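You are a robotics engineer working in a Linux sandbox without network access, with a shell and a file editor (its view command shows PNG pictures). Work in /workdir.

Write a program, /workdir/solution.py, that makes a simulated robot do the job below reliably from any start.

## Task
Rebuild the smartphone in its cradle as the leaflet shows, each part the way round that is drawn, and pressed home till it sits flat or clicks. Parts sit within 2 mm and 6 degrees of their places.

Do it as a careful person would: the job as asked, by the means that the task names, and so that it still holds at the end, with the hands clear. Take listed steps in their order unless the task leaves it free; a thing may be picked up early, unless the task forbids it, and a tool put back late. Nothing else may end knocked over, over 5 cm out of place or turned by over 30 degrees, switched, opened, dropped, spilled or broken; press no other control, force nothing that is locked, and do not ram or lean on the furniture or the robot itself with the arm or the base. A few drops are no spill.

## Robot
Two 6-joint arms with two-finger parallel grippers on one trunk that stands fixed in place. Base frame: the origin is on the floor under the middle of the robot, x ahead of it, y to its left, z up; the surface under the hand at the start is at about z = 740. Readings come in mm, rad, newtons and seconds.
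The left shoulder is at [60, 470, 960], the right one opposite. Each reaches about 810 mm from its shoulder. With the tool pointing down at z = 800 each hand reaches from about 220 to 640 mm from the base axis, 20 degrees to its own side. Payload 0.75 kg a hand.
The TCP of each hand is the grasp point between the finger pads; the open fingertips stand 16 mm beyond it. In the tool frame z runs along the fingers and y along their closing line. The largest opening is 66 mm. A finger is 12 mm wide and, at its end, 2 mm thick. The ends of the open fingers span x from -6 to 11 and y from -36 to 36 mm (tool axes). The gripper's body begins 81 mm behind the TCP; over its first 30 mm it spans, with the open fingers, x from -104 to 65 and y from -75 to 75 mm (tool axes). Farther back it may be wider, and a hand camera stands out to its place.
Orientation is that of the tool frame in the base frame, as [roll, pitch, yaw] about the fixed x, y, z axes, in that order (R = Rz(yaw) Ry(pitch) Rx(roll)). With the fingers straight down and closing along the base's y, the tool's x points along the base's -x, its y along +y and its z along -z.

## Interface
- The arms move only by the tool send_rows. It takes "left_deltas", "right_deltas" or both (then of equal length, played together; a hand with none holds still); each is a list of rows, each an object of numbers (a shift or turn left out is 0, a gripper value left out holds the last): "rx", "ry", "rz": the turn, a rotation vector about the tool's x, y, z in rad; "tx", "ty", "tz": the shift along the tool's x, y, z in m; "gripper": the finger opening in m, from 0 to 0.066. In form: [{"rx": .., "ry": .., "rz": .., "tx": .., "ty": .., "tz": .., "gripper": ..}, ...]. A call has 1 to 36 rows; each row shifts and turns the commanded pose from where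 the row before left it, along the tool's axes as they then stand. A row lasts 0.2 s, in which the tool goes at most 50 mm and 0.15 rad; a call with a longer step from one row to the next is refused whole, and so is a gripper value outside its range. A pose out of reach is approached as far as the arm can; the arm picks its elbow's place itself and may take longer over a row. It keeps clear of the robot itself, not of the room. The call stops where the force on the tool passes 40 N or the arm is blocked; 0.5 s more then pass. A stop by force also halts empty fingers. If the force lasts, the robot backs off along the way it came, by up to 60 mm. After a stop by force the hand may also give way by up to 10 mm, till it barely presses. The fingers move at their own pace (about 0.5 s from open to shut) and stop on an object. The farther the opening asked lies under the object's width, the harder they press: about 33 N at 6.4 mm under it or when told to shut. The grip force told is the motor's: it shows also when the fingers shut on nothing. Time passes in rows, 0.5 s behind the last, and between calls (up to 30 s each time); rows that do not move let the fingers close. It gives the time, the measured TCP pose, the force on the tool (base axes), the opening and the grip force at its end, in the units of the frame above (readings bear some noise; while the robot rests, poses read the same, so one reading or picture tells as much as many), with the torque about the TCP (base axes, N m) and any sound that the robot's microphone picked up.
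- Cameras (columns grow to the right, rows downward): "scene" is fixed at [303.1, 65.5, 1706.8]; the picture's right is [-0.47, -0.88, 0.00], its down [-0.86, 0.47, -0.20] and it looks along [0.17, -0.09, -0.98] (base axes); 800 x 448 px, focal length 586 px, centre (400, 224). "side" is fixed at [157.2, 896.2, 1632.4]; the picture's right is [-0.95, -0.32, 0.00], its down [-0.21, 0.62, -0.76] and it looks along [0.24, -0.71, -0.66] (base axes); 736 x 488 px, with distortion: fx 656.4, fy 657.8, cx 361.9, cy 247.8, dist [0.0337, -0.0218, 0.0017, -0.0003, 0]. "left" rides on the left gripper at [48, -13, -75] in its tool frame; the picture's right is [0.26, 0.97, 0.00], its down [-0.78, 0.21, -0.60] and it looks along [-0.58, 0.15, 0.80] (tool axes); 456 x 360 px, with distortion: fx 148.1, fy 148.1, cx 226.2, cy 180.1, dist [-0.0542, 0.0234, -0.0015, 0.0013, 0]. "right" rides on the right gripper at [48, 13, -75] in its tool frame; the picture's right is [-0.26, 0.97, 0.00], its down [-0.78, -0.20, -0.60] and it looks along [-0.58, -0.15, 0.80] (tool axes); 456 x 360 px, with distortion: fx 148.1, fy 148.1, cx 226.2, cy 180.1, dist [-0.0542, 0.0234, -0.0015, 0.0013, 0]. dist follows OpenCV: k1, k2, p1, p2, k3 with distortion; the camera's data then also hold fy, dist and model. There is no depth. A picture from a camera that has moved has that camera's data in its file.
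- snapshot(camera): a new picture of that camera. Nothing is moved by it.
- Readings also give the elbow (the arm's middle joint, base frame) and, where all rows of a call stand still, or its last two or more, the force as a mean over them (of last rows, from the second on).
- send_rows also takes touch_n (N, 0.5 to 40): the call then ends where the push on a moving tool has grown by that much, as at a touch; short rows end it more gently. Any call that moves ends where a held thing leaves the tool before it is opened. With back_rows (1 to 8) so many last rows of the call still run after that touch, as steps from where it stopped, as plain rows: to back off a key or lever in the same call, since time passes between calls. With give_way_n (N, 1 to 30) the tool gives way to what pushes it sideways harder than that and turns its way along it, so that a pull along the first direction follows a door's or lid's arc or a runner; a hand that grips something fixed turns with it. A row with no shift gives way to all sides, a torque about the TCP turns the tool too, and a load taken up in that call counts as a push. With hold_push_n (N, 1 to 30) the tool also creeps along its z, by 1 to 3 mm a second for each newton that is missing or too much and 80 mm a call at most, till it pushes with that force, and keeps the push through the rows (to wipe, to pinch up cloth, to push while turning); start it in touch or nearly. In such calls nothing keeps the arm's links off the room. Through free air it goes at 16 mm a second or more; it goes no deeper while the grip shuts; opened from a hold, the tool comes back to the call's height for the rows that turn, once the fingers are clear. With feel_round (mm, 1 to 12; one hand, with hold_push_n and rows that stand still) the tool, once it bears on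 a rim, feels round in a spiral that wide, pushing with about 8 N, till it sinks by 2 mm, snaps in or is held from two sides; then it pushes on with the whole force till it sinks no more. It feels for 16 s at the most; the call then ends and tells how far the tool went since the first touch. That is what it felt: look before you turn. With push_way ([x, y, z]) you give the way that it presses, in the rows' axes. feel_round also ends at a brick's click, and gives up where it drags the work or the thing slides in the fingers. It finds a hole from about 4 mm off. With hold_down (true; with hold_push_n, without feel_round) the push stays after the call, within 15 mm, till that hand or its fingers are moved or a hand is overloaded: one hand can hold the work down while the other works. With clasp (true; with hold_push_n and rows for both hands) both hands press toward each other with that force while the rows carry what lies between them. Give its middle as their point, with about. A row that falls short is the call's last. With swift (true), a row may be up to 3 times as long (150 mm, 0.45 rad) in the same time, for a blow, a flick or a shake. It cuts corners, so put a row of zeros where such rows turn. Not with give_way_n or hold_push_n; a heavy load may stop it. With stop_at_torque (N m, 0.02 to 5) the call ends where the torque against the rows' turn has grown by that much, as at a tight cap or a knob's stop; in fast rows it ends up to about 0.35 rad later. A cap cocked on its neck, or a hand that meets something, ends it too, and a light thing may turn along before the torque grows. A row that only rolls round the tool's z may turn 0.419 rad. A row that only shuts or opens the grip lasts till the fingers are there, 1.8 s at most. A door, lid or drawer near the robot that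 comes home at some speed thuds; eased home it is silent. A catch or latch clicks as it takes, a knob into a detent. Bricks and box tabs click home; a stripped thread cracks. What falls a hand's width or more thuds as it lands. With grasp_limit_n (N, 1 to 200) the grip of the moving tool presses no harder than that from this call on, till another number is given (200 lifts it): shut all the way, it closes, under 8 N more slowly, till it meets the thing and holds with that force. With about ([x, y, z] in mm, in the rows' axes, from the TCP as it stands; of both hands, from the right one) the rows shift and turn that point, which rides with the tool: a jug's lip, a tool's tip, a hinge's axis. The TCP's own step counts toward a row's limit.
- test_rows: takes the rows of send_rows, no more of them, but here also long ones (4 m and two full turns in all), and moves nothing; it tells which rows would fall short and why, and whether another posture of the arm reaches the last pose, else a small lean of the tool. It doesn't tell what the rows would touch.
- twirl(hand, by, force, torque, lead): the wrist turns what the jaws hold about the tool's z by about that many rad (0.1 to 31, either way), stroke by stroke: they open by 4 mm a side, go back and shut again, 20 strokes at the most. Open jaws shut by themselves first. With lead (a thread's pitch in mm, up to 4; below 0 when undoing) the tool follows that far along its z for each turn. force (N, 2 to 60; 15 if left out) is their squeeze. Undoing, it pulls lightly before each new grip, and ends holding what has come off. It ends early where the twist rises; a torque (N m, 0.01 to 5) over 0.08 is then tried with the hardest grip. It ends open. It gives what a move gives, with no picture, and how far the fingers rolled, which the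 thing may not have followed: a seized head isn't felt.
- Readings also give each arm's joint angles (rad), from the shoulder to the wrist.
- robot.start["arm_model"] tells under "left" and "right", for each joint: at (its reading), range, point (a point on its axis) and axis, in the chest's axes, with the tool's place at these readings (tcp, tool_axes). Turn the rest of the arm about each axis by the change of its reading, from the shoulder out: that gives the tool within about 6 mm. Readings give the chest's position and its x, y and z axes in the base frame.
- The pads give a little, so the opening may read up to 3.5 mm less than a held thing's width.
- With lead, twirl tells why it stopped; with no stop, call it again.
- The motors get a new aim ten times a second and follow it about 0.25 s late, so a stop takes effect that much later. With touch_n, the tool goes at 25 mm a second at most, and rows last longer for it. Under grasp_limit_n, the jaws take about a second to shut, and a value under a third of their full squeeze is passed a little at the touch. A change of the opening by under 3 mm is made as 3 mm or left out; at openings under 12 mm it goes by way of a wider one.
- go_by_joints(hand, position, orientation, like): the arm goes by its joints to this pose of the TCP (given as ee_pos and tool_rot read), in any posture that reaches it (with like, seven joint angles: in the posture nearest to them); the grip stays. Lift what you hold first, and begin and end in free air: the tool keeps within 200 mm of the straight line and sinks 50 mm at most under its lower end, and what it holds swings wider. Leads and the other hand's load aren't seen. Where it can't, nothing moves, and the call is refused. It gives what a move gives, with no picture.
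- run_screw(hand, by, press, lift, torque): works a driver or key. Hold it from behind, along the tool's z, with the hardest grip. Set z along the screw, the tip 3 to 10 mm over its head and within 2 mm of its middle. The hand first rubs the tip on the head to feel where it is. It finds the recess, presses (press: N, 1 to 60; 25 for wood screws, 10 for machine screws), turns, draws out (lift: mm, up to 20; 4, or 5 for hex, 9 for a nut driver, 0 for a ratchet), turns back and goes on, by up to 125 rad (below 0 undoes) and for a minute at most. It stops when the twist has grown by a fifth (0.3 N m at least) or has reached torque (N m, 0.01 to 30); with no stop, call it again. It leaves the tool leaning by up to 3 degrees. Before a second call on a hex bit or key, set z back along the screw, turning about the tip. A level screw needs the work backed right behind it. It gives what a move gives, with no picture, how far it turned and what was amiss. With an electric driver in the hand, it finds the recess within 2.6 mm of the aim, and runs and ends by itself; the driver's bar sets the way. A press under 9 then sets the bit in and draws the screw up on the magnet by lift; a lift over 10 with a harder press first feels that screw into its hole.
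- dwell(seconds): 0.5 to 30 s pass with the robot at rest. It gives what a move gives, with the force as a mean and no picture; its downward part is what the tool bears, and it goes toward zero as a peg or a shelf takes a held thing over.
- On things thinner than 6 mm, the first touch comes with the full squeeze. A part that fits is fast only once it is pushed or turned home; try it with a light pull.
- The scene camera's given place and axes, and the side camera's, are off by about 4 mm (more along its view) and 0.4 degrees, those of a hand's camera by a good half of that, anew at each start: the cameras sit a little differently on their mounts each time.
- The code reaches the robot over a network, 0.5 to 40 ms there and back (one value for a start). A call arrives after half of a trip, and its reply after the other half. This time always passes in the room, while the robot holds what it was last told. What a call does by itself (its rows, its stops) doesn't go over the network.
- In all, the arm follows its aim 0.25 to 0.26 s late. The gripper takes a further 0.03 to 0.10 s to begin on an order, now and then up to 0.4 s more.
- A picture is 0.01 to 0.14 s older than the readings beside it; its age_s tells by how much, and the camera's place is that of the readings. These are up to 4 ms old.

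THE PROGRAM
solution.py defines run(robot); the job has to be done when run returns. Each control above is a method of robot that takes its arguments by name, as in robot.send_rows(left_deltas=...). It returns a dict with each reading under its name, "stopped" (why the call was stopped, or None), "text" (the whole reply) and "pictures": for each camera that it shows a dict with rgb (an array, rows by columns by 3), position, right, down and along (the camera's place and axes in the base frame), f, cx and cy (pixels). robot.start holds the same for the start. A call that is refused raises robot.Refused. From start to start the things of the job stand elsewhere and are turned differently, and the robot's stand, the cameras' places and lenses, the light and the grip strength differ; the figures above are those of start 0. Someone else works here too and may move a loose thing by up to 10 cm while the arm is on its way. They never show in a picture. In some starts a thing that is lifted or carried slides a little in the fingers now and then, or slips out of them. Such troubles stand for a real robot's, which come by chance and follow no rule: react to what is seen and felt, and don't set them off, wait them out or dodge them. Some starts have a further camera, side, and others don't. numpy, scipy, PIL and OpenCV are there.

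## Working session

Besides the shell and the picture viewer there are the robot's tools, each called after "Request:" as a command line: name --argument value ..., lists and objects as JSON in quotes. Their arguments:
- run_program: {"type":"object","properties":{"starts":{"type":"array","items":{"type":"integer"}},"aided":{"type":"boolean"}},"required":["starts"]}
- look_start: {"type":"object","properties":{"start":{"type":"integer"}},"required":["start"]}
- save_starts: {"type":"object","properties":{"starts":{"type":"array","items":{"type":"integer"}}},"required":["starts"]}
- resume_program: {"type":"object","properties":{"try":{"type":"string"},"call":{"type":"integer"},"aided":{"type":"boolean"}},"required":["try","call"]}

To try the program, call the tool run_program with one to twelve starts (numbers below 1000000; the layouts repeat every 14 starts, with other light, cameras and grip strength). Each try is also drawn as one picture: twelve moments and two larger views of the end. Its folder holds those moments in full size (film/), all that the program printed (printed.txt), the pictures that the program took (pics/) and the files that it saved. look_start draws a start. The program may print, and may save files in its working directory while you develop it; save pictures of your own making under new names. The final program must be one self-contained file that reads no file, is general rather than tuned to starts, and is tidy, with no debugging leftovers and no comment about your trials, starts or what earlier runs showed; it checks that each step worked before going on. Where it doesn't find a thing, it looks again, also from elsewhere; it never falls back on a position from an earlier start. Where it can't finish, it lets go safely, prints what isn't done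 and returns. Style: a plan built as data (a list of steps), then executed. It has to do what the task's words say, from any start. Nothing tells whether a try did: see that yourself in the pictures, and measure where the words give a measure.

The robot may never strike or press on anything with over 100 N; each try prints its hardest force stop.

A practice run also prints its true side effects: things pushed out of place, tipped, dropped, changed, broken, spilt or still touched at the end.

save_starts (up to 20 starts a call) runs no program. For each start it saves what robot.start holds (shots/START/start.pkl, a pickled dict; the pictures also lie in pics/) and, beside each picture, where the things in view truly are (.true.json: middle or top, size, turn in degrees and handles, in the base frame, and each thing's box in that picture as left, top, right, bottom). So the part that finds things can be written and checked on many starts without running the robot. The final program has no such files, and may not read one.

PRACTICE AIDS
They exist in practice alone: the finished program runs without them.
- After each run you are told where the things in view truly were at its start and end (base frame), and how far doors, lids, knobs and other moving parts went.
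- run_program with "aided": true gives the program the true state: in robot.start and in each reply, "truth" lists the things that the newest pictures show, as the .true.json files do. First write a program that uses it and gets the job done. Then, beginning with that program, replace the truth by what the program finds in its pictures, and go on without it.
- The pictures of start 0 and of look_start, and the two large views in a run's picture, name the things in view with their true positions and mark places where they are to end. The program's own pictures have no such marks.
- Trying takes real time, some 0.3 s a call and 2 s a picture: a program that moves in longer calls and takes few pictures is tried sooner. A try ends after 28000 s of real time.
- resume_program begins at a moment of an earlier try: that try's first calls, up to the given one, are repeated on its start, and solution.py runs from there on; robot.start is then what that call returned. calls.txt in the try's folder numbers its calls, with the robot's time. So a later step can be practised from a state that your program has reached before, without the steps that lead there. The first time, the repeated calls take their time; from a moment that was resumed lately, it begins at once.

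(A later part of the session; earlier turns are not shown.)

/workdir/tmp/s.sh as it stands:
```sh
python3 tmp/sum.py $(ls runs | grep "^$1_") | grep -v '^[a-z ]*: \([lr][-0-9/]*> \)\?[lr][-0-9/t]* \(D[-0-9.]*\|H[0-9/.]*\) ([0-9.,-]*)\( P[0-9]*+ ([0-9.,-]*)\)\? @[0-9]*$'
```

```bash
cd /workdir && sh tmp/s.sh 075 | cut -c1-700; f=runs/075_start95/trace.txt; n=$(grep -n "LEG wide camera" $f | head -1 | cut -d: -f1); sed -n "$n,\$p" $f | grep -v "run t=\|rough\|  picture\|see . cradle\|see . screen\|see . module" | cut -c1-190 | head -90
```

```text
== 075_start84
earpiece: r0/28> l0/28t8 BACKMOVED l0/28t8 D0.8 (0.2,0.1) @96
 FINISHED END calls 769 pictures 195 cpu 118
== 075_start85
main boar: l0/28t0 D-1.4 D0.2 (0.4,0.2) @358
 FINISHED END calls 697 pictures 176 cpu 107
== 075_start86
charging : r0/28t0 H11/2.8 (0.4,1.7) P17- (0.6,1.6) P12+ (0.3,0.5) @334
main boar: r0/28t0 D-5.8 D-2.4 D-0.4 (0.2,0.4) @406
 FINISHED END calls 740 pictures 174 cpu 104
== 075_start87
 FINISHED END calls 715 pictures 175 cpu 111
== 075_start88
earpiece: r0/28t10 D-3.0 D-5.0 D-0.8 (0.3,0.2) @99
main boar: l0/36t10 D-2.1 D0.5 (0.5,0.3) @359
chip shie: r0/36t12 SHIFT l0/36t6 H9/0.0 (0.3,1.5) P12+ (0.9,0.3) @480
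back cove: l1/22t8 H6/0.0 (1.2,6.4)[y0 t6] r-4/35t0 H13/3.0 (1.1,0.3) P17+ (0.5,-0.7) @731
 FINISHED END calls 732 pictures 179 cpu 113
== 075_start89
charging : r0/28t0 H3/2.9 (0.2,1.5) P17- (0.5,1.6) P12+ (0.3,0.5) @289
 FINISHED END calls 657 pictures 172 cpu 100
== 075_start90
chip shie: r0/28> l0/28t0 H1/0.4 (0.7,1.6)[y3 t2] P12+ (0.2,-0.1)[y3 t2] @501
  ? mai (2.4,1.9) N mai (0.3,0.3) @518
board cov: r0/28> l0/36t0 <stopped  (): the held thing left t> MISS-4 l0/36t0 l0/36t0 H6/0.0 (0.1,1.2) P17+ (0.2,0.4) @709
 FINISHED END calls 769 pictures 185 cpu 106
== 075_start91
wide came: r0/28> l0/36t0 H0/0.2 (0.1,1.1) P17- (0.6,1.5) P12+ (0.2,0.2) @175
 FINISHED END calls 765 pictures 191 cpu 111
== 075_start92
back cove: l-177/27> l0/28> l180/28> r0/28t0 H1/0.0 (0.9,-0.0) P17+ (0.7,-1.0) @649
 FINISHED END calls 650 pictures 172 cpu 105
== 075_start93
main came: r0/36> l0/28t0 found l0/28t0 H1/2.6 (0.1,0.9) P12+ (0.1,-0.0) @237
 FINISHED END calls 795 pictures 182 cpu 114
== 075_start94
wide came: r0/28> l0/36t0 H0/0.9 (0.4,1.2) P17- (0.6,1.5) P12+ (0.4,0.4) @173
back cove: l180/28> <stopped  (): the held thing left t> DROP@667 found l0/28t0 H1/0.0 (1.0,0.3) P22+ (0.8,-0.9) @713
 FINISHED END calls 714 pictures 175 cpu 110
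== 075_start95
wide came: r0/28> l0/36t0 found l-90/36t8 found l-90/36t8 found l-90/36t8 found l-90/36t8 found l-90/36t8 found l-90/36t8 found l-90/36t8 found l-90/36t8 found l-90/36t8 found l-90/36t8 found l-90/36t8 found l-90/36t8 found l-90/36t8 found l-90/36t8 found l-90/36t8 found l-90/36t8 found l-90/36t8 found l-90/36t8 found l-90/36t8 found l-90/36t8 found l-90/36t8 found l-90/36t8 found END calls 291 pictures 72 cpu 52
LEG wide camera right cost 9.5 heading 0 lean 28 to [400.   0.   0.]
   ends wide camera [1.11 2.37]
   see r wide camera     like 0.96 sup 0.81 shift [0.2  0.09 0.01] [-0.  0. -1.] chi 0.4 blur 0.66
   OFFSET wide camera [  12.67 -222.99   -9.28   -1.35    0.51  178.33]
   see r wide camera     like 0.94 sup 0.80 shift [-0.01  0.02  0.02] [-0. -0. -1.] chi 0.2 blur 0.66
   OFFSET wide camera [  12.64 -223.01   -9.26   -1.32    0.44  177.21]
   at [ 0.14  0.71 -0.79] opening 30
   shut [-0.44 -1.02 -0.88] width 11.5 of 12
CK 105 held wide camera t=189 truth [606.0, -174.0, 783.0] yaw -81.0 tilt 1 [780.0, 786.0]
   see r wide camera     like 0.96 sup 0.76 shift [-0.35  0.06 -0.09] [-0. -1. -3.] chi 0.4 blur 0.67
   OFFSET wide camera [-192.    -56.87   -3.88   -7.12  -16.46  -15.12]
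   room 10
LEG wide camera left cost 3.5 heading 0 lean 36 tilt [0. 0.]
   ends wide camera [0.37 0.05]
   see l wide camera     like 0.35 sup 0.10 shift [-0.99 -3.59  0.05] [ 0.  0. -2.] chi 1.1 blur 0.72
   see l wide camera     like 0.34 sup 0.10 shift [-1.09 -3.32  0.05] [1. 1. 2.] chi 0.8 blur 0.72
   OFFSET wide camera [-196.63  -54.36  -16.47 3140.66  -20.54    0.34]
   candidate wide camera [346.23 -40.32 740.01] -15.0 True 0.90 0.67 1.94 view 1.00 1.00
   see l wide camera     like 0.90 sup 0.67 shift [0.26 0.79 1.06] [-10.   3. 167.] chi 1.2 blur 0.72
   see l wide camera     like 0.92 sup 0.69 shift [0.18 0.34 1.13] [-12.  -2.  50.] chi 0.7 blur 0.68
FOUND wide camera [346.82 -39.41 742.15  -1.22   0.2   -2.73]
LEG wide camera left cost 7.1 heading -90 lean 36 tilt [8. 0.]
   ends wide camera [ 0.46 -0.28]
   see l wide camera     like 0.26 sup 0.49 shift [-1.72  2.06 -0.71] [-4. -2. 20.] chi 0.9 blur 0.64
   see l wide camera     like 0.28 sup 0.50 shift [-1.73  2.05 -1.31] [-19. -12.  31.] chi 0.9 blur 0.64
   OFFSET wide camera [-250.5   -94.19  -14.29 3118.21  -89.56   -5.14]
   candidate wide camera [345.7  -39.28 740.01] -3.0 True 0.95 0.88 2.42 view 1.00 1.00
   see r wide camera     like 0.95 sup 0.88 shift [ 0.94 -0.47  0.52] [-0. -6.  8.] chi 0.3 blur 0.65
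   see r wide camera     like 0.95 sup 0.88 shift [ 0.11 -0.03  0.31] [ -0. -10.   0.] chi 0.2 blur 0.64
FOUND wide camera [346.61 -39.77 740.82  -0.03  -0.87  -2.29]
LEG wide camera left cost 8.1 heading -90 lean 36 tilt [8. 0.]
   ends wide camera [ 0.43 -0.27]
   see l wide camera     like 0.23 sup 0.48 shift [-2.31  1.46 -0.69] [-3. -2. -1.] chi 0.9 blur 0.64
   see l wide camera     like 0.24 sup 0.48 shift [-2.3   1.4  -1.24] [-18.  -7.  -2.] chi 0.8 blur 0.64
   OFFSET wide camera [-250.73  -94.71  -15.67 3139.18  -78.01   24.33]
   candidate wide camera [345.76 -39.77 740.01] -2.0 True 0.95 0.88 2.41 view 1.00 1.00
   see r wide camera     like 0.95 sup 0.88 shift [0.66 0.14 0.58] [-4. -4. -1.] chi 0.3 blur 0.63
   see r wide camera     like 0.94 sup 0.87 shift [ 0.11 -0.04  0.35] [-5. -6.  3.] chi 0.2 blur 0.65
FOUND wide camera [346.45 -39.71 740.92  -0.52  -0.56  -2.19]
LEG wide camera left cost 9.1 heading -90 lean 36 tilt [8. 0.]
   ends wide camera [ 0.46 -0.26]
   see l wide camera     like 0.18 sup 0.35 shift [-1.11  0.3  -0.02] [  1.   0. -12.] chi 0.4 blur 0.64
   see l wide camera     like 0.18 sup 0.36 shift [-1.15  0.32 -0.04] [  5.   2. -40.] chi 0.4 blur 0.64
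   OFFSET wide camera [-250.79  -94.58  -15.6  3130.84  -75.11   15.99]
   candidate wide camera [345.83 -39.62 740.01] -2.0 True 0.95 0.89 2.40 view 1.00 1.00
   see r wide camera     like 0.95 sup 0.89 shift [ 0.55 -0.08  0.52] [-2. -8.  7.] chi 0.3 blur 0.66
   see r wide camera     like 0.95 sup 0.89 shift [ 0.12 -0.05  0.32] [ -2. -12.   2.] chi 0.3 blur 0.65
FOUND wide camera [346.44 -39.76 740.84  -0.26  -1.15  -1.67]
LEG wide camera left cost 10.1 heading -90 lean 36 tilt [8. 0.]
   ends wide camera [ 0.75 -0.34]
   see l wide camera     like 0.25 sup 0.52 shift [-2.34  1.85 -0.88] [-5. -2. -5.] chi 1.0 blur 0.64
   see l wide camera     like 0.26 sup 0.51 shift [-2.29  1.72 -1.39] [-20.  -7. -18.] chi 0.9 blur 0.64
   OFFSET wide camera [-250.8   -94.65  -15.72 3135.55  -60.76   32.16]
   candidate wide camera [345.97 -39.53 740.01] -2.0 True 0.96 0.88 2.43 view 1.00 1.00
   see r wide camera     like 0.96 sup 0.88 shift [ 0.38  0.03 -0.12] [ -2.  -6. -30.] chi 0.3 blur 0.64
   see r wide camera     like 0.95 sup 0.88 shift [0.04 0.   0.01] [-1. -8. -0.] chi 0.1 blur 0.65
FOUND wide camera [346.35 -39.51 739.91  -0.19  -0.8   -3.41]
LEG wide camera left cost 11.1 heading -90 lean 36 tilt [8. 0.]
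   ends wide camera [ 0.42 -0.33]
   see l wide camera     like 0.15 sup 0.36 shift [-0.8   0.37 -0.04] [  1.   0. -11.] chi 0.3 blur 0.64
   see l wide camera     like 0.14 sup 0.36 shift [-0.9   0.45 -0.09] [  3.   2. -32.] chi 0.3 blur 0.64
   OFFSET wide camera [-250.81  -94.4   -16.68 3135.68 -108.47   22.83]
   candidate wide camera [345.59 -39.43 740.01] -3.0 True 0.93 0.84 2.34 view 1.00 1.00
   see r wide camera     like 0.93 sup 0.84 shift [ 0.7  -0.21  0.  ] [-4. -4. 29.] chi 0.3 blur 0.65
   see r wide camera     like 0.93 sup 0.84 shift [ 0.03 -0.02 -0.01] [-5. -6.  4.] chi 0.1 blur 0.66
FOUND wide camera [346.25 -39.68 740.01  -0.51  -0.57  -1.53]
LEG wide camera left cost 12.1 heading -90 lean 36 tilt [8. 0.]
   ends wide camera [ 0.51 -0.21]
   see l wide camera     like 0.21 sup 0.39 shift [-1.2   0.95 -0.14] [  1.  -0. -10.] chi 0.5 blur 0.64
   see l wide camera     like 0.21 sup 0.39 shift [-1.2   0.96 -0.26] [  4.  -1. -28.] chi 0.4 blur 0.64
   OFFSET wide camera [-250.83  -94.55  -16.61 3131.54  -56.87   16.64]
   candidate wide camera [346.01 -39.57 740.01] -2.0 True 0.95 0.88 2.39 view 1.00 1.00
   see r wide camera     like 0.95 sup 0.88 shift [ 0.31 -0.05  0.12] [-2. -6. -6.] chi 0.2 blur 0.65
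   see r wide camera     like 0.95 sup 0.88 shift [ 0.07 -0.01  0.14] [-1. -8. -1.] chi 0.2 blur 0.65
FOUND wide camera [346.36 -39.63 740.26  -0.16  -0.84  -1.91]
LEG wide camera left cost 13.1 heading -90 lean 36 tilt [8. 0.]
   ends wide camera [ 0.45 -0.1 ]
   see l wide camera     like 0.25 sup 0.50 shift [-2.6   1.89 -0.9 ] [-4. -3.  0.] chi 1.1 blur 0.64
   see l wide camera     like 0.27 sup 0.51 shift [-2.58  1.87 -1.66] [-22. -13.  -5.] chi 1.1 blur 0.64
   OFFSET wide camera [-250.72  -94.54  -16.37 3137.38  -67.48   24.11]
   candidate wide camera [345.45 -39.51 740.01] -17.0 True 0.95 0.87 2.41 view 1.00 1.00
   see r wide camera     like 0.95 sup 0.87 shift [0.77 0.07 0.01] [ -1.  -9. 216.] chi 1.5 blur 0.65
   see r wide camera     like 0.95 sup 0.87 shift [ 0.03 -0.01  0.04] [ -2. -11.  18.] chi 0.3 blur 0.66
FOUND wide camera [346.17 -39.66 740.07  -0.25  -1.15  -3.52]
LEG wide camera left cost 14.1 heading -90 lean 36 tilt [8. 0.]
   ends wide camera [ 0.41 -0.27]
   see l wide camera     like 0.19 sup 0.45 shift [-1.89  1.47 -0.44] [ -3.  -2. -20.] chi 0.8 blur 0.64
   see l wide camera     like 0.22 sup 0.46 shift [-1.98  1.59 -0.87] [-18.  -8. -49.] chi 0.8 blur 0.64
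   OFFSET wide camera [-250.87  -94.57  -16.58 3134.45 -111.02   32.67]
   candidate wide camera [345.45 -39.66 740.01] -4.0 True 0.96 0.88 2.40 view 1.00 1.00
```

```bash
cd /workdir && grep "done earpiece\|done wide camera" runs/075_start86/trace.txt | cut -c1-130
```

```text
CK 100 done earpiece t=174 truth [595.0, -73.0, 764.0] yaw -90.0 tilt 0 [762.0, 767.0]
CK 143 done wide camera t=245 truth [595.0, -52.0, 765.0] yaw -90.0 tilt 0 [762.0, 768.0]
CK 196 done earpiece t=327 truth [596.0, -72.0, 764.0] yaw -90.0 tilt 0 [762.0, 767.0]
CK 676 done earpiece t=1080 truth [596.0, -72.0, 764.0] yaw -90.0 tilt 0 [762.0, 767.0]
```

```bash
cd /workdir && wc -l src/*.py && cat src/f_job.py
```

```text
   71 src/a_head.py
  180 src/b_models.py
  257 src/c_match.py
  298 src/d_arm.py
  174 src/e_sight.py
  651 src/f_job.py
   74 src/z_debug.py
 1705 total
# ------------------------------------------------------------------------------------------------ the job

LEANS = {44: 5, 36: .5, 28: 0, 20: 1, 10: 4}
CEILING, THIN, RELAY_COST, SWING = 785., 2.5, 6., 109.
INSET, RISE, DOWN = 1.5, (2., 1.6), np.array([0, 0, -1.])
PARKING = {hand: flat(370, 340 * side, 900) @ leaning(0, .35) for hand, side in SIDE.items()}
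FINGER_POINTS = np.array([(x + k * grown_x, y + k * grown_y, 16.6 - k * 31.6)
                          for k in (0, .05, .1, .16, .23, .3, .4, .6, 1)
                          for x, grown_x in ((-2.5, -7), (3.5, 0), (9.5, 6.3)) for y, grown_y in ((0, 2.8), (2, 11))])

# pose: the tool in the part's axes.  across: how wide the part is between the fingers.  kind: heading and lean.
Grip = namedtuple('Grip', 'pose across kind cost')
# spot: where the part is set down on the way, or None if it goes to its seat.
Leg = namedtuple('Leg', 'cost arm grip spot')


class Unfinished(Exception):
    pass


TROUBLES = Unfinished, Dropped, np.linalg.LinAlgError


def seat_of(name):
    return flat(*PARTS[name].seat)


def outline_of(name):
    return at_height(rect(*PARTS[name].size[:2]), 0)


def grips_for(name, lowest_bite):
    (length, width, height), bite = PARTS[name].size, max(PARTS[name].bite, lowest_bite)
    for quarter, (lean, cost) in product(range(4), LEANS.items()):
        across = length if quarter % 2 else width
        if across <= 60:
            pose = leaning(quarter * np.pi / 2, np.radians(lean), bite)
            yield Grip(pose, across, (quarter, lean), cost + 8 * (height < THIN and across < width))


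def leading_corner(name, side):
    return np.array([-1, side, 0]) * PARTS[name].size / 2


def entering(name, side, tilt):
    """The part's pose from its seat as it enters, with the corner toward the arm lowest."""
    part, corner = PARTS[name], leading_corner(name, side)
    if part.hover is None:
        shift, (pitch, roll) = -INSET * np.sign(corner), np.maximum(tilt, np.divide(RISE, part.size[:2]))
    else:
        shift, (pitch, roll) = (0, 0, part.hover), tilt
    R = turn([-side * roll, -pitch, 0])
    return pose_of(R, corner - R @ corner + shift)


def intrusion(T, opening, height_under):
    """How deep the fingers or the hand would reach into things at this pose."""
    fingers = apply(T, np.vstack([(FINGER_POINTS + (0, opening / 2, 0)) * (1, side, 1) for side in (-1, 1)]))
    hand = apply(T, HAND_OUTLINE[:-2])
    return max((height_under(fingers) - fingers[:, 2]).max(), (np.maximum(height_under(hand), TABLE_Z + 20) + 6 - hand[:, 2]).max(), 0)


def room_for(T, across, height_under, gaps):
    """The widest of these gaps by which the fingers can stand open around a part without meeting its neighbours."""
    least = intrusion(T, across, height_under)
    return next((gap for gap in gaps if intrusion(T, across + gap + 1.5, height_under) < least + .5), gaps[-1])


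class Job:
    def __init__(self, robot):
        self.robot, self.belief = robot, Belief()
        self.arms = [Arm(robot, self.belief, hand) for hand in SIDE]
        self.sight = Sight(robot, self.belief)
        self.home, self.setbacks, self.misses, self.out = set(), Counter(), Counter(), set(SIDE)

    # ---------------------------------------------------------------- getting about

    def held_by(self, arm):
        return [name for name in PARTS if self.belief.parent.get(name) == arm.tool]

    def park(self, arm):
        if arm.hand in self.out:
            arm.send(arm.through(arm.way_to(PARKING[arm.hand], CEILING + 25)))
            self.out.remove(arm.hand)

    def go(self, arm, T, **options):
        """Brings a hand over the work to a pose, once the other one is out of the way."""
        self.park(self.arms[arm is self.arms[0]])
        self.out.add(arm.hand)
        load = [apply(self.belief.local[name], outline_of(name)) for name in self.held_by(arm)]
        far = np.hypot(*(apply(T, TIP) - arm.tip())[:2]) > 25 or np.abs(arm.angles_for(T) - arm.angles).max() > .3
        arm.run_in(T, way=arm.way_to(raised(T, 8), CEILING, load) if far else [], **options)

    def look_from(self, arm, x, y, z):
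        views = [flat(x, y, z) @ leaning(heading * SIDE[arm.hand], lean) for lean in (.6, .4) for heading in (0, -.3, -.6, -1.2, .5)]
        self.go(arm, next((T for T in views if arm.reaches(T)), views[2]), opening=66)
        return self.sight.picture(arm)

    def nearer_arm(self, y):
        """The arm for work at this y; near the middle, the one that is out already."""
        return max(self.arms, key=lambda arm: y * SIDE[arm.hand] + 50 * (arm.hand in self.out))

    # ---------------------------------------------------------------- finding things

    def survey(self):
        """Measures the fingers in the hand cameras, and finds the cradle, the mats and the back cover."""
        left, right = self.arms
        for arm in self.arms:
            picture = Picture(self.robot.start['pictures'][arm.hand])
            picture.image[..., 1:] = 0
            self.belief.learn(*self.sight.match(arm, picture, arm.tool)[1])
        self.find_fixture(left, 'cradle', 540, 20)
        self.find_fixture(left, 'wide mat', 500, 220)
        self.belief.put(BACK, None, flat(500, 230, TABLE_Z), spread(50, 5, .1, 1))
        self.find(BACK)
        self.find_fixture(right, 'module mat', 500, -180)

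    def find_fixture(self, arm, name, x, y):
        sigma, level = spread(10, .2, .001, .1), TABLE_Z + MAT_HEIGHT
        self.belief.put(name, None, flat(x, y, level), sigma)
        for part in PARTS:
            if PARTS[part].mat == name:
                self.belief.put(part, name, flat(*PARTS[part].stand, STAND_HEIGHT), spread(.5, .15, .004, .01))
        for dx, dy in ((-25, 0), (-60, 50), (-60, -50), (-100, 0)):
            picture = self.look_from(arm, x + dx, y + dy + 40 * SIDE[arm.hand] * (name == 'cradle'), 870)
            if self.sight.search(arm, picture, name, (x, y, level), 140, np.radians(np.arange(-32, 33, 4)), sigma):
                self.sight.see(arm, picture, 'cradle')
                self.sight.see(arm, picture, arm.tool)
                return
        raise Unfinished(f'the {name} was not found')

    def find(self, name):
        """Looks for a part around where it was last believed to be: first for a sure match nearby, then for any."""
        large = name in LARGE
        (x, y), z, step = self.belief.pose(name)[:2, 3], *((870, 130) if large else (805, 80))
        places = {(np.clip(x + i * step, 400, 560), np.clip(y + j * step, -380, 420)) for i, j in product(range(-1, 2), range(-2, 3))}
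        places = sorted(places, key=lambda place: np.hypot((4 if large else 1) * (place[0] - x), place[1] - y))
        for (px, py), least_rating in [*product([] if large else places[:5], [1.8]), *product(places, [0])]:
            arm = self.nearer_arm(py)
            picture = self.look_from(arm, px - 15, py, z)
            self.take_bearings(arm, picture, [name])
            if self.search(arm, picture, name, px, py, least_rating):
                note('FOUND', name, untwist(self.belief.pose(name)) * (1, 1, 1, 57.3, 57.3, 57.3), level=0)  #D
                return
        raise Unfinished(f'the {name} was not found')

    def search(self, arm, picture, name, x, y, least_rating=0.):
        part, large = PARTS[name], name in LARGE
        yaws = yaw_of(self.belief.pose(name)) + np.radians(np.arange(-part.period / 2, part.period / 2, 7.5 if max(part.size) > 50 else 15))
        centre, radius = (x, y, TABLE_Z + (4 if large else 12)), 195 if large else 120
        return self.sight.search(arm, picture, name, centre, radius, yaws, spread(4, 2.5, .05, .15), least_rating)

    def take_bearings(self, arm, picture, doubtful):
        """Measures the nearest of the large things, and the phone if it is near, which tells where the camera is."""
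        def distance(name):
            return np.linalg.norm(self.belief.pose(name)[:3, 3] - arm.tip())

        self.sight.see(arm, picture, min((name for name in ('cradle', *MATS) if name in self.belief.local), key=distance), doubtful)
        for host in (FRAME, BOARD):
            if host in self.home and host not in doubtful and distance(host) < 130:
                if host == FRAME or any(PARTS[name].host == host for name in doubtful):
                    self.measure(arm, picture, host, doubtful)

    def measure(self, arm, picture, name, without=()):
        """Tells whether a part shows at or near the pose at which it is believed to be."""
        if self.sight.see(arm, picture, name, without):
            return True
        cov = self.belief.cov.copy()
        self.belief.loosen(name, spread(3, 1.5, .1, .15))
        if self.sight.see(arm, picture, name, without):
            return True
        self.belief.cov = cov
        return False

    def check(self, arm, name, either_way=False):
        picture = self.sight.picture(arm)
        self.take_bearings(arm, picture, [name])
        if either_way:
            self.sight.tell_way_round(arm, picture, name)
        seen = self.measure(arm, picture, name)
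        note('   OFFSET', name, self.offset(name) * (1, 1, 1, 1e3, 1e3, 1e3), level=1 if np.abs(self.offset(name)).max() < 10 else 3)  #D
        return seen

    def back_cover_moved(self, arm, name):
        """Tells whether the back cover, lying near where a hand works on another part, is found in a new place."""
        x, y, _ = before = self.belief.pose(BACK)[:3, 3]
        if name == BACK or self.belief.parent[BACK] is not None or np.linalg.norm(before - arm.tip()) > 200:
            return False
        picture = self.sight.picture(arm)
        self.take_bearings(arm, picture, [name])
        if not self.measure(arm, picture, BACK):
            self.search(arm, picture, BACK, x, y)
        note('BACKMOVED', before, self.belief.pose(BACK)[:3, 3], level=1) if np.linalg.norm(self.belief.pose(BACK)[:3, 3] - before) > 10 else 0  #D
        return np.linalg.norm(self.belief.pose(BACK)[:3, 3] - before) > 10

    def inspect(self, *names):
        """Measures parts in the phone from above and from two sides, and looks for those that aren't there."""
        x, y, _ = np.mean([self.place_of(name)[:3, 3] for name in names], 0)
        arm, sightings = self.nearer_arm(y), Counter()
        for name in names:
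            self.belief.put(name, PARTS[name].host, seat_of(name), spread(1.5, 1, .06, .02 if name in LARGE else .06))
        for dx, dy in ((-8, 0), (-75, -10), (-45, 70)):
            picture = self.look_from(arm, x + dx, y + dy * SIDE[arm.hand], 795)
            self.take_bearings(arm, picture, names)
            sightings.update(name for name in names if self.measure(arm, picture, name))
        for name in names:
            note('  INSPECT', name, sightings[name], self.offset(name) * (1, 1, 1, 1e3, 1e3, 1e3), 'misfit', np.array(self.misfit(name)), level=0)  #D
            if sightings[name] < 2:
                self.find(name)

    def place_of(self, name):
        return self.belief.pose(PARTS[name].host) @ seat_of(name)

    def offset(self, name):
        return untwist(inv(self.place_of(name)) @ self.belief.pose(name))

    def corner_offsets(self, name, pose=np.eye(4)):
        """How far the part's corners are from where they would be at this pose from its seat."""
        return apply(twist(self.offset(name)), outline_of(name)) - apply(pose, outline_of(name))

    def misfit(self, name):
        """How far the part's corners are aside of their places, and above them, at the most."""
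        offsets = self.corner_offsets(name)
        return np.abs(offsets[:, :2]).max(), offsets[:, 2].max()

    # ---------------------------------------------------------------- choosing how to carry

    def surroundings(self, name, pose):
        return self.sight.relief(*pose[:2, 3], 180, .6, self.belief.family(name))

    def overhangs(self, name):
        """Tells whether the fingertips can reach below a part's underside."""
        return self.belief.parent[name] in (PARTS[name].mat or FRAME, FRAME)

    def tilt_for(self, arm, name, grip_pose):
        """The least pitch or roll at which an arm with this grip can bring the part to its seat, or None."""
        way = np.array([1, 0] if abs(grip_pose[0, 1]) > .7 else [0, 1])
        tilts = (way * tilt for tilt in np.radians(np.arange(0, 27, 2)))
        return next((tilt for tilt in tilts if arm.works_at(self.place_of(name) @ entering(name, SIDE[arm.hand], tilt) @ grip_pose)), None)

    def grip_cost(self, arm, name, grip):
        """A grip costs the more, the more often it or one across the same sides has been tried in vain."""
        return grip.cost + self.setbacks[name, arm.hand, grip.across] + self.setbacks[name, arm.hand, grip.kind]

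    def ways_in(self, name, grips):
        """The arms and grips with which a part can be brought to its seat."""
        place, width = self.place_of(name), PARTS[name].size[1]
        height_under = self.surroundings(name, place)
        for arm, grip in product(self.arms, grips):
            tilt = self.tilt_for(arm, name, grip.pose)
            if tilt is not None:
                T = place @ entering(name, SIDE[arm.hand], tilt) @ grip.pose
                squeeze = sum(intrusion(T, grip.across + gap, height_under) for gap in (2, 5))
                cost = .04 * np.degrees(tilt.max()) ** 2 + squeeze + 3 * (not arm.reaches(T, .06)) + 12 * (grip.across != width > 50)
                yield Leg(cost + self.grip_cost(arm, name, grip), arm, grip, None)

    def next_leg(self, name):
        """The best way to take a part to its seat, or else to a free spot from which another grip can take it on."""
        here = self.belief.pose(name)
        height_under = self.surroundings(name, here)

        def pick_cost(arm, grip):
            T = here @ grip.pose
            return 2 * intrusion(T, min(grip.across + 4, 66), height_under) if arm.works_at(T, .015) else np.inf

        def by_cost(legs):
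            return sorted((leg for leg in legs if leg.cost < np.inf), key=lambda leg: leg.cost)

        if here[2, 2] < 0:
            grips = [grip._replace(pose=faces_of(name)[1] @ grip.pose) for grip in grips_for(name, .1) if grip.kind[1] > 30]
            picks = by_cost(Leg(self.grip_cost(arm, name, grip) + pick_cost(arm, grip) / 8 - grip.kind[1], arm, grip, None)
                            for arm, grip in product(self.arms, grips))
            return next((leg for pick in picks for leg in self.swings(name, pick)), None)
        grips = list(grips_for(name, -np.inf if self.overhangs(name) else .1))
        levelled = inv(here) @ flat(*here[:3, 3], yaw_of(here))
        if levelled[2, 2] < np.cos(.03):
            grips += [grip._replace(pose=levelled @ grip.pose, cost=grip.cost + 1) for grip in grips]
        legs = by_cost(leg._replace(cost=leg.cost + pick_cost(leg.arm, leg.grip)) for leg in self.ways_in(name, grips))
< truncated lines 288-367 >
...m, and rises clear of the part."""
        self.belief.hand_over(name, onto, spread(.5, .5, .03, .02))
        height_under = self.surroundings(name, self.belief.pose(name))
        room = room_for(raised(arm.pose(), -1.5 if PARTS[name].clicks else .7), arm.opening, height_under, (10, 7, 5, 3.5))
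        note('   room', room)  #D
        arm.open(arm.opening + room)
        arm.rise(16, pace=.5)

    def check_hold(self, arm, name):
        """Measures how the part sits between the fingers now; it tips there, the more if it is thin, but hardly turns."""
        closing, tip = np.abs(self.belief.local[name][1, :2]) > .7, .05 if PARTS[name].size[2] < 3 else .018
        self.belief.loosen(name, np.r_[np.where(closing, .4, .8), .8, np.where(closing, tip, min(tip, 1 / arm.opening)), .006])
        return self.check(arm, name)

    def set_down(self, arm, name, spot=None):
        """Lays a part on the table, at a given spot or else at the first that the hand reaches."""
        def goal():
            T = spot @ inv(self.belief.local[name])
            return raised(T, max(TABLE_Z - apply(T, FINGER_POINTS)[:, 2].min(), 0))

        if spot is None:
            spots = (spot for _, spot in self.free_spots(name) if arm.works_at(spot @ inv(self.belief.local[name])))
            spot = next(spots, self.belief.pose(name))
        self.go(arm, raised(goal(), 16))
        if self.back_cover_moved(arm, name):
            return self.set_down(arm, name)
        self.check_hold(arm, name)
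        arm.run_in(raised(goal(), 4), learn=.7)
        arm.run_in(raised(goal(), -1), learn=0)
        self.let_go(arm, name, None)
        x, y, _ = self.belief.local[name][:3, 3]
        self.belief.put(name, None, flat(x, y, TABLE_Z, yaw_of(self.belief.local[name])), spread(2, .3, .003, .06))

    def draw_in(self, arm, name, tilt):
        """Sets a part's lowest corner down inside its brackets and draws it up against them, first across, then along.

        Tells whether the picture shows it between them."""
        side, place = SIDE[arm.hand], self.place_of(name)
        corner, pose = leading_corner(name, side), entering(name, side, tilt)
        along, across = np.sign(corner[:2, None]) * place[:3, :2].T

        def stray():
            return apply(self.belief.pose(name), corner) - apply(place, corner)

        def push(way, force):
            arm.lead(pose_of(None, way * (max(-way @ stray(), 0) + .5)) @ arm.pose(), force)
            note('   push', stray() * (1, -side, 1), (self.offset(name)[3:] * 1e3).round(), level=2)  #D

        def straighten(force):
            roll, _, yaw = self.offset(name)[3:]
            R = place[:3, :3] @ turn([side * np.clip(-side * roll - max(tilt[1], .008), 0, .03), 0, -yaw]) @ place[:3, :3].T
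            pivot = apply(self.belief.pose(name), corner)
            arm.lead(pose_of(R, pivot - R @ pivot) @ arm.pose(), force)

        def between_brackets():
            self.jolted(FRAME)
            self.belief.loosen(name, spread(.8, .4, .015, .007))
            seen = self.check(arm, name)
            short = -np.sign(corner[:2]) * self.corner_offsets(name, pose @ flat(*INSET * np.sign(corner[:2])))[:, :2]
            note('  DRAWN', name, seen, 'corner', (apply(twist(self.offset(name)), corner) - corner) * (1, -side, 1), (self.offset(name)[3:] * 1e3).round(), 'worst', np.array([short.min(), short.max()]), level=0)  #D
            return seen and short.min() > -.95 and short.max() < 1.15

        T = place @ pose @ inv(self.belief.local[name])
        arm.settle(raised(T, 5), 1., 1.5, tries=3)
        arm.settle(raised(T, .3), .9, 1.2, tries=8)
        push(DOWN, 4.5 * DOWN)
        push(across, 4.5 * DOWN + 1.5 * across)
        straighten(4.5 * DOWN + .7 * across)
        push(along, 4.5 * DOWN + .5 * across + (2.5 if PARTS[name].size[1] > 50 and tilt[1] < .02 else 1.5) * along)
        arm.lead(arm.pose(), 2 * DOWN)
        if between_brackets():
            return True
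        if np.abs(stray()[:2]).max() > .8:
            return False
        straighten(2 * DOWN)
        return between_brackets()

    def hover_over(self, arm, name, tilt):
        """Holds a part just over its seat, high enough for the fingertips to keep clear of its neighbours."""
        pose = entering(name, SIDE[arm.hand], tilt)
        T = self.place_of(name) @ pose @ inv(self.belief.local[name])
        height_under = self.surroundings(name, T)
        lift = max(intrusion(raised(T, -2.7), arm.opening + gap, height_under) for gap in (4, 8, 13)) * (name != FRAME)
        arm.settle(raised(T, lift + 5), 1., 1.5, tries=3)
        short = 0
        for i in range(16):
            miss = arm.run_in(raised(T, lift), learn=.4)
            short = short + 1 if miss[2] < -1 else 0
            if short > 2:
                lift, short = lift - miss[2], 0
            offsets = self.corner_offsets(name, raised(pose, lift))
            if np.all(np.abs(offsets) < (1 + .06 * i) * np.array([.6, .6, .9])):
                break
        note('  HOVER', name, i, 'lift %.1f' % lift, self.offset(name)[:3], (self.offset(name)[3:] * 1e3).round(), level=0)  #D
        return True

    def insert(self, arm, name):
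        """Puts the part in the hand into its place, or lays it on the table if it is held too badly for that."""
        part = PARTS[name]
        for above in (18, 8, 8, 8):
            tilt = self.tilt_for(arm, name, inv(self.belief.local[name]))
            if tilt is None:
                break
            self.go(arm, raised(self.place_of(name) @ entering(name, SIDE[arm.hand], tilt) @ inv(self.belief.local[name]), above))
            if not self.check_hold(arm, name):
                break
            if above < 10 and arm.reaches(self.place_of(name) @ entering(name, SIDE[arm.hand], tilt) @ inv(self.belief.local[name]), -.02):
                if (self.draw_in if part.hover is None else self.hover_over)(arm, name, tilt):
                    self.let_go(arm, name, part.host)
                    self.jolted(part.host)
                    return True
                arm.rise(8, pace=.5)
        note('SHIFTED', name, level=0)  #D
        self.set_down(arm, name)
        return False

    def jolted(self, name):
        """Allows for the play that a part and those under it have in their places."""
        while name in PARTS:
            self.belief.loosen(name, spread(.2, 0, 0, .002) if name == FRAME else spread(.6, .3, .01, .015))
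            name = PARTS[name].host

    def carry(self, name, leg):
        """Takes a part one leg further; tells whether it has been put into the phone."""
        note('LEG', name, leg.arm.hand, 'cost %.1f' % leg.cost, 'heading %.0f' % np.degrees(yaw_of(leg.grip.pose)), 'lean %.0f' % np.degrees(np.arcsin(leg.grip.pose[2, 0])), *(('tilt', np.degrees(self.tilt_for(leg.arm, name, leg.grip.pose))) if leg.spot is None else ('to', untwist(leg.spot)[[0, 1, 5]])), level=1)  #D
        try:
            if not self.pick(leg.arm, name, leg.grip):
                return False
            checkpoint(self, 'held ' + name)  #D
            if leg.spot is not None:
                self.set_down(leg.arm, name, leg.spot)
                return False
            self.setbacks[name, leg.arm.hand, leg.grip.across] += .5
            return self.insert(leg.arm, name)
        except Dropped:
            checkpoint(self, 'dropped ' + name)  #D
            self.belief.hand_over(name, None, spread(20, 20, .3, .5))
            leg.arm.rise(20)
            self.find(name)
            return False

    # ---------------------------------------------------------------- pressing

    def pointing(self, spot):
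        """The arm that gets to a spot best, and its pose with the fingertips on it."""
        def touch(arm, lean):
            away = spot - SHOULDER[arm.hand]
            return flat(*spot, np.arctan2(away[1], away[0]) + .35 * SIDE[arm.hand]) @ flat(x=1) @ leaning(0, lean)

        arm, lean = min(product(self.arms, np.radians([30, 36, 42])),
                        key=lambda c: max(c[0].angles_for(touch(*c))[1], 1.02) + .1 * c[1] - .03 * (c[0].hand in self.out))
        return arm, touch(arm, lean)

    def nudge(self, name):
        """Pushes a part that lies a little off toward its place, from the side on which it stands out the most.

        Tells whether there was room for the fingers there."""
        outline, here = outline_of(name), self.belief.pose(name)
        proud = (self.corner_offsets(name) * np.sign(outline))[:, :2]
        corner, axis = np.unravel_index(proud.argmax(), proud.shape)
        weights = (outline[:, axis] == outline[corner, axis]) * np.maximum(proud[:, axis], 0) ** 2
        handle = weights @ (outline - 4 * np.sign(outline) * (np.arange(3) != axis)) / weights.sum()
        outward = np.r_[here[:2, axis], 0] * np.sign(outline[corner, axis])
        arm, T = self.pointing(apply(here, handle + (0, 0, min(PARTS[name].size[2] / 2, 2))))
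        height_under = self.sight.relief(*here[:2, 3], 180, .5, ())
        free = [back for back in np.arange(0, 9, .5)
                if max(intrusion(flat(*(back + more) * outward) @ T, 0, height_under) for more in (0, 1, 2)) < .4]
        if not free:
            return False
        clear = free[0]
        start = flat(*(clear + 2) * outward) @ T
        self.go(arm, raised(start, 16), opening=0)
        arm.settle(raised(start, 8), 1., 1.5, tries=4)
        arm.settle(start, 1., .6, rise=8, tries=8)
        note('  NUDGE', name, arm.hand, 'handle', handle[:2], 'out', outward, 'clear', clear, 'proud %.1f' % proud.max(), 'at', arm.tip() - apply(start, TIP), level=0)  #D
        arm.lead(flat(*(clear - proud.max() - .7) * outward) @ T, np.zeros(3))
        note('     went', arm.tip() - apply(start, TIP), level=0)  #D
        arm.rise(16, pace=.5)
        self.jolted(PARTS[name].host)
        return True

    def press(self, name, hardest):
        """Presses a part with the fingertips, spread if it is a wide one, harder and harder till it clicks."""
        part, clicks = PARTS[name], self.clicks()
        arm, T = self.pointing(apply(self.belief.pose(name), (0, 0, part.size[2])))
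        self.go(arm, raised(T, 10), opening=.4 * part.size[1] * (part.size[1] > 50))
        arm.run_in(raised(T, 3), rise=6, learn=.7)
        arm.settle(raised(T, .8), .9, 1., rise=6, tries=8)
        touching, down = arm.aim, arm.bracing(.8 * DOWN + .23 * T[:3, 2])
        for force in range(7, hardest + 1, 5):
            ran = arm.send([touching + force * down], rest=2)
            note(f'   push {force}', apply(T, TIP) - arm.tip(), 'F', arm.force, 'aim1 %.3f' % arm.aim[1], self.clicks() > clicks)  #D
            if self.clicks() > clicks or not ran or np.hypot(*(apply(T, TIP) - arm.tip())[:2]) > min(part.size[:2]) / 4 + .08 * force:
                break
        if ran:
            arm.send([touching], rest=0)
        arm.rise(16, pace=.5)
        note('  PRESSED', name, force, self.clicks() > clicks, level=0)  #D
        self.jolted(part.host)

    # ---------------------------------------------------------------- steps

    def clicks(self):
        """How many parts have been heard to click home, less those heard to pop out again."""
        return sum(arm.heard['snap'] + arm.heard['click'] - arm.heard['pop'] for arm in self.arms)

    def in_doubt(self, name):
        """A part that has clicked home stays there, unless one has been heard to pop out for good."""
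        return not PARTS[name].clicks or self.clicks() < sum(PARTS[other].clicks for other in self.home)

    def fit(self, name):
        """Carries, nudges and presses a part till it has clicked, or till the pictures show it lying flat in its place."""
        part, clicks, presses, nudges = PARTS[name], self.clicks(), 0, 0
        for _ in range(24):
            (aside, above), (x, y, *_, yaw) = self.misfit(name), self.offset(name)
            above -= .6 * (name == FRAME)
            down = above < 1 and aside < 1.9 - 1.6 * max(above - .5, 0)
            if (self.clicks() > clicks and np.hypot(x, y) < 4 or down and presses > 2) if part.clicks else down:
                seated = seat_of(name) @ flat(*np.clip((x, y), -PLAY, PLAY), 0, yaw)
                self.belief.put(name, part.host, seated, spread(.15, .1, .002, .2 / max(part.size)))
                self.home.add(name)
                checkpoint(self, 'done ' + name)  #D
                return
            if aside < (2.2 if part.clicks else .8) and above < 4 and abs(yaw) < .07 and presses < (3 if part.clicks else 1):
                self.press(name, 7 if not part.clicks else 32 if 'cover' in name else 17 + 5 * (presses > 1))
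                presses += 1
            else:
                leg = self.next_leg(name)
                if above < 4 and aside < (8 if leg is None else 3.2 * (nudges < 2 and not part.clicks)) and self.nudge(name):
                    nudges += 1
                elif leg is None:
                    break
                elif self.carry(name, leg):
                    presses = nudges = 0
                else:
                    continue
            self.inspect(name)
            checkpoint(self, 'placed ' + name)  #D
        self.home.discard(name)
        raise Unfinished(f'the {name} could not be fitted')

    def confirm(self, *names):
        """Makes sure that parts have stayed in their places."""
        names = list(filter(self.in_doubt, names))
        if names:
            self.inspect(*names)
        for name in filter(self.in_doubt, names):
            self.fit(name)

    def withdraw(self):
        """Puts down what a hand still holds, and takes both hands away."""
        for arm in self.arms:
            for name in self.held_by(arm):
                with suppress(*TROUBLES):
                    self.set_down(arm, name)
                arm.open(arm.opening + 10)
            self.park(arm)


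PLAN = [
    (Job.survey,),
    (Job.fit, FRAME),
    (Job.fit, 'earpiece'),
    (Job.fit, 'wide camera'),
    (Job.fit, 'main camera'),
    (Job.confirm, 'earpiece'),
    (Job.fit, 'vibration unit'),
    (Job.fit, 'loudspeaker'),
    (Job.fit, 'charging socket'),
    (Job.confirm, 'vibration unit', 'loudspeaker'),
    (Job.fit, BOARD),
    (Job.fit, 'card reader'),
    (Job.confirm, BOARD),
    (Job.fit, 'chip shield'),
    (Job.confirm, BOARD),
    (Job.fit, 'battery'),
    (Job.confirm, 'vibration unit', 'loudspeaker', 'charging socket'),
    (Job.fit, 'speaker cover'),
    (Job.confirm, BOARD, 'card reader', 'chip shield'),
    (Job.fit, 'board cover'),
    (Job.confirm, 'battery', 'speaker cover'),
    (Job.confirm, 'earpiece', 'wide camera', 'main camera'),
    (Job.fit, BACK),
]


def run(robot):
    job = Job(robot)
    try:
        for action, *names in PLAN:
            action(job, *names)
    except (*TROUBLES, robot.Refused) as trouble:
        print(f'Stopped: {trouble}. Not fitted:', ', '.join(name for name in PARTS if name not in job.home))
    job.withdraw()
```

```bash
cd /workdir && sed -n 286,370p src/f_job.py
```

```text
                             for options in (picks, onward))
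            if first:
                rest = second.cost if second else 50 + 30 * awkwardness
                legs = by_cost(legs + [first._replace(cost=first.cost + awkwardness + rest, spot=spot)])
        return legs[0] if legs else None

    def swings(self, name, pick):
        """Ways to turn over a part that was picked up face down: swung past its edge over a free spot, it topples there."""
        lean = max(LEANS) if PARTS[name].size[2] < THIN else pick.grip.kind[1]
        T = leaning(np.pi - 1.7 * SIDE[pick.arm.hand], np.radians(lean - SWING))
        T = raised(T, 7 - apply(T, np.vstack([HAND_OUTLINE, apply(inv(pick.grip.pose), outline_of(name))]))[:, 2].min())
        height_under = self.sight.relief(430, 0, 280, 2, [name])
        for lift, (_, spot) in product((0, 10), self.free_spots(name)):
            if pick.arm.works_at(spot @ T, .08) and height_under(apply(spot @ T, HAND_BACK)).max() < TABLE_Z + 1 + lift:
                yield pick._replace(spot=raised(spot, lift) @ T @ inv(pick.grip.pose))

    def free_spots(self, name):
        """Poses on the table between the arms with room for the part and the fingers, the least awkward first."""
        length, width, _ = PARTS[name].size
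        height_under = self.sight.relief(430, 0, 280, 2, self.belief.family(name))
        grid = np.array([(x, y, 0) for x, y in product(np.linspace(-.5, .5, 31), repeat=2)])
        room = grid * (length + (14 if length > 60 else 36), width + 30, 0)
        places = product(range(360, 441, 20), range(-160, 161, 20), np.radians(np.arange(-120, 121, 15)))
        for awkwardness, x, y, yaw in sorted((np.hypot(x - 400, y) / 200 + abs(yaw) / 2, x, y, yaw) for x, y, yaw in places):
            if height_under(apply(flat(x, y, 0, yaw), room)).max() < TABLE_Z + 1:
                yield awkwardness, flat(x, y, TABLE_Z, yaw)

    # ---------------------------------------------------------------- carrying

    def pick(self, arm, name, grip):
        """Takes a part; tells whether it is in the hand."""
        belief, height = self.belief, PARTS[name].size[2]
        planned = belief.pose(name)
        height_under, clear = self.surroundings(name, planned), height - min(PARTS[name].bite, 0)
        opening = min(grip.across + room_for(planned @ grip.pose, grip.across, height_under, (18, 12, 8, 6, 4)), 66)
        self.go(arm, raised(planned @ grip.pose, clear + 22), opening=min(grip.across + 30, 66))
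        if self.back_cover_moved(arm, name):
            return False
        for above in (clear + 5, None):
            if not self.check(arm, name, either_way=above is not None):
                self.setbacks[name, arm.hand, grip.across] += 1
                self.find(name)
                return False
            if np.abs(untwist(inv(planned) @ belief.pose(name)) / (8, 8, 8, .2, .2, .2)).max() > 1:
                return False
            if above:
                arm.settle(raised(belief.pose(name) @ grip.pose, above), 1.5, 1.5, tries=3)
        arm.open(opening, rest=0)
        T = raised(belief.pose(name) @ grip.pose, -.6 * min(self.misses[name, arm.hand], 2))
        arm.settle(raised(T, clear + 3), 1., 1.5, tries=4)
        if arm.settle(T, .9, .5, rise=clear + 3, tries=12):
            note('   at', apply(T, TIP) - arm.tip(), 'opening', opening)  #D
            if height < THIN and not self.overhangs(name):
                arm.lead(raised(arm.pose(), -.5), 1.5 * DOWN)
            arm.open(grip.across - (4.5 if height < 3 else 6), rest=3)
        note('   shut', apply(T, TIP) - arm.tip(), 'width', arm.opening, 'of', grip.across, level=1 if -1.6 < arm.opening - grip.across < .5 else 0)  #D
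        if not -2.2 < arm.opening - grip.across < 1:
            self.setbacks[name, arm.hand, grip.across] += 1.5
            self.setbacks[name, arm.hand, grip.kind] += 1.5
            self.misses[name, arm.hand] += arm.opening < grip.across
            arm.open(opening)
            arm.rise(25, pace=.5)
            belief.loosen(name, spread(3, .4, .02, .15))
            return False
        belief.hand_over(name, arm.tool, spread(.7, .4, .01, .005))
        belief.local[name][1, 3] = 0
        self.home.discard(name)
        arm.holding = arm.opening
        arm.rise(25, pace=.5)
        return True

    def let_go(self, arm, name, onto):
        """Opens as far as there is room, and rises clear of the part."""
        self.belief.hand_over(name, onto, spread(.5, .5, .03, .02))
        height_under = self.surroundings(name, self.belief.pose(name))
        room = room_for(raised(arm.pose(), -1.5 if PARTS[name].clicks else .7), arm.opening, height_under, (10, 7, 5, 3.5))
        note('   room', room)  #D
        arm.open(arm.opening + room)
        arm.rise(16, pace=.5)

    def check_hold(self, arm, name):
        """Measures how the part sits between the fingers now; it tips there, the more if it is thin, but hardly turns."""
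        closing, tip = np.abs(self.belief.local[name][1, :2]) > .7, .05 if PARTS[name].size[2] < 3 else .018
        self.belief.loosen(name, np.r_[np.where(closing, .4, .8), .8, np.where(closing, tip, min(tip, 1 / arm.opening)), .006])
        return self.check(arm, name)
```

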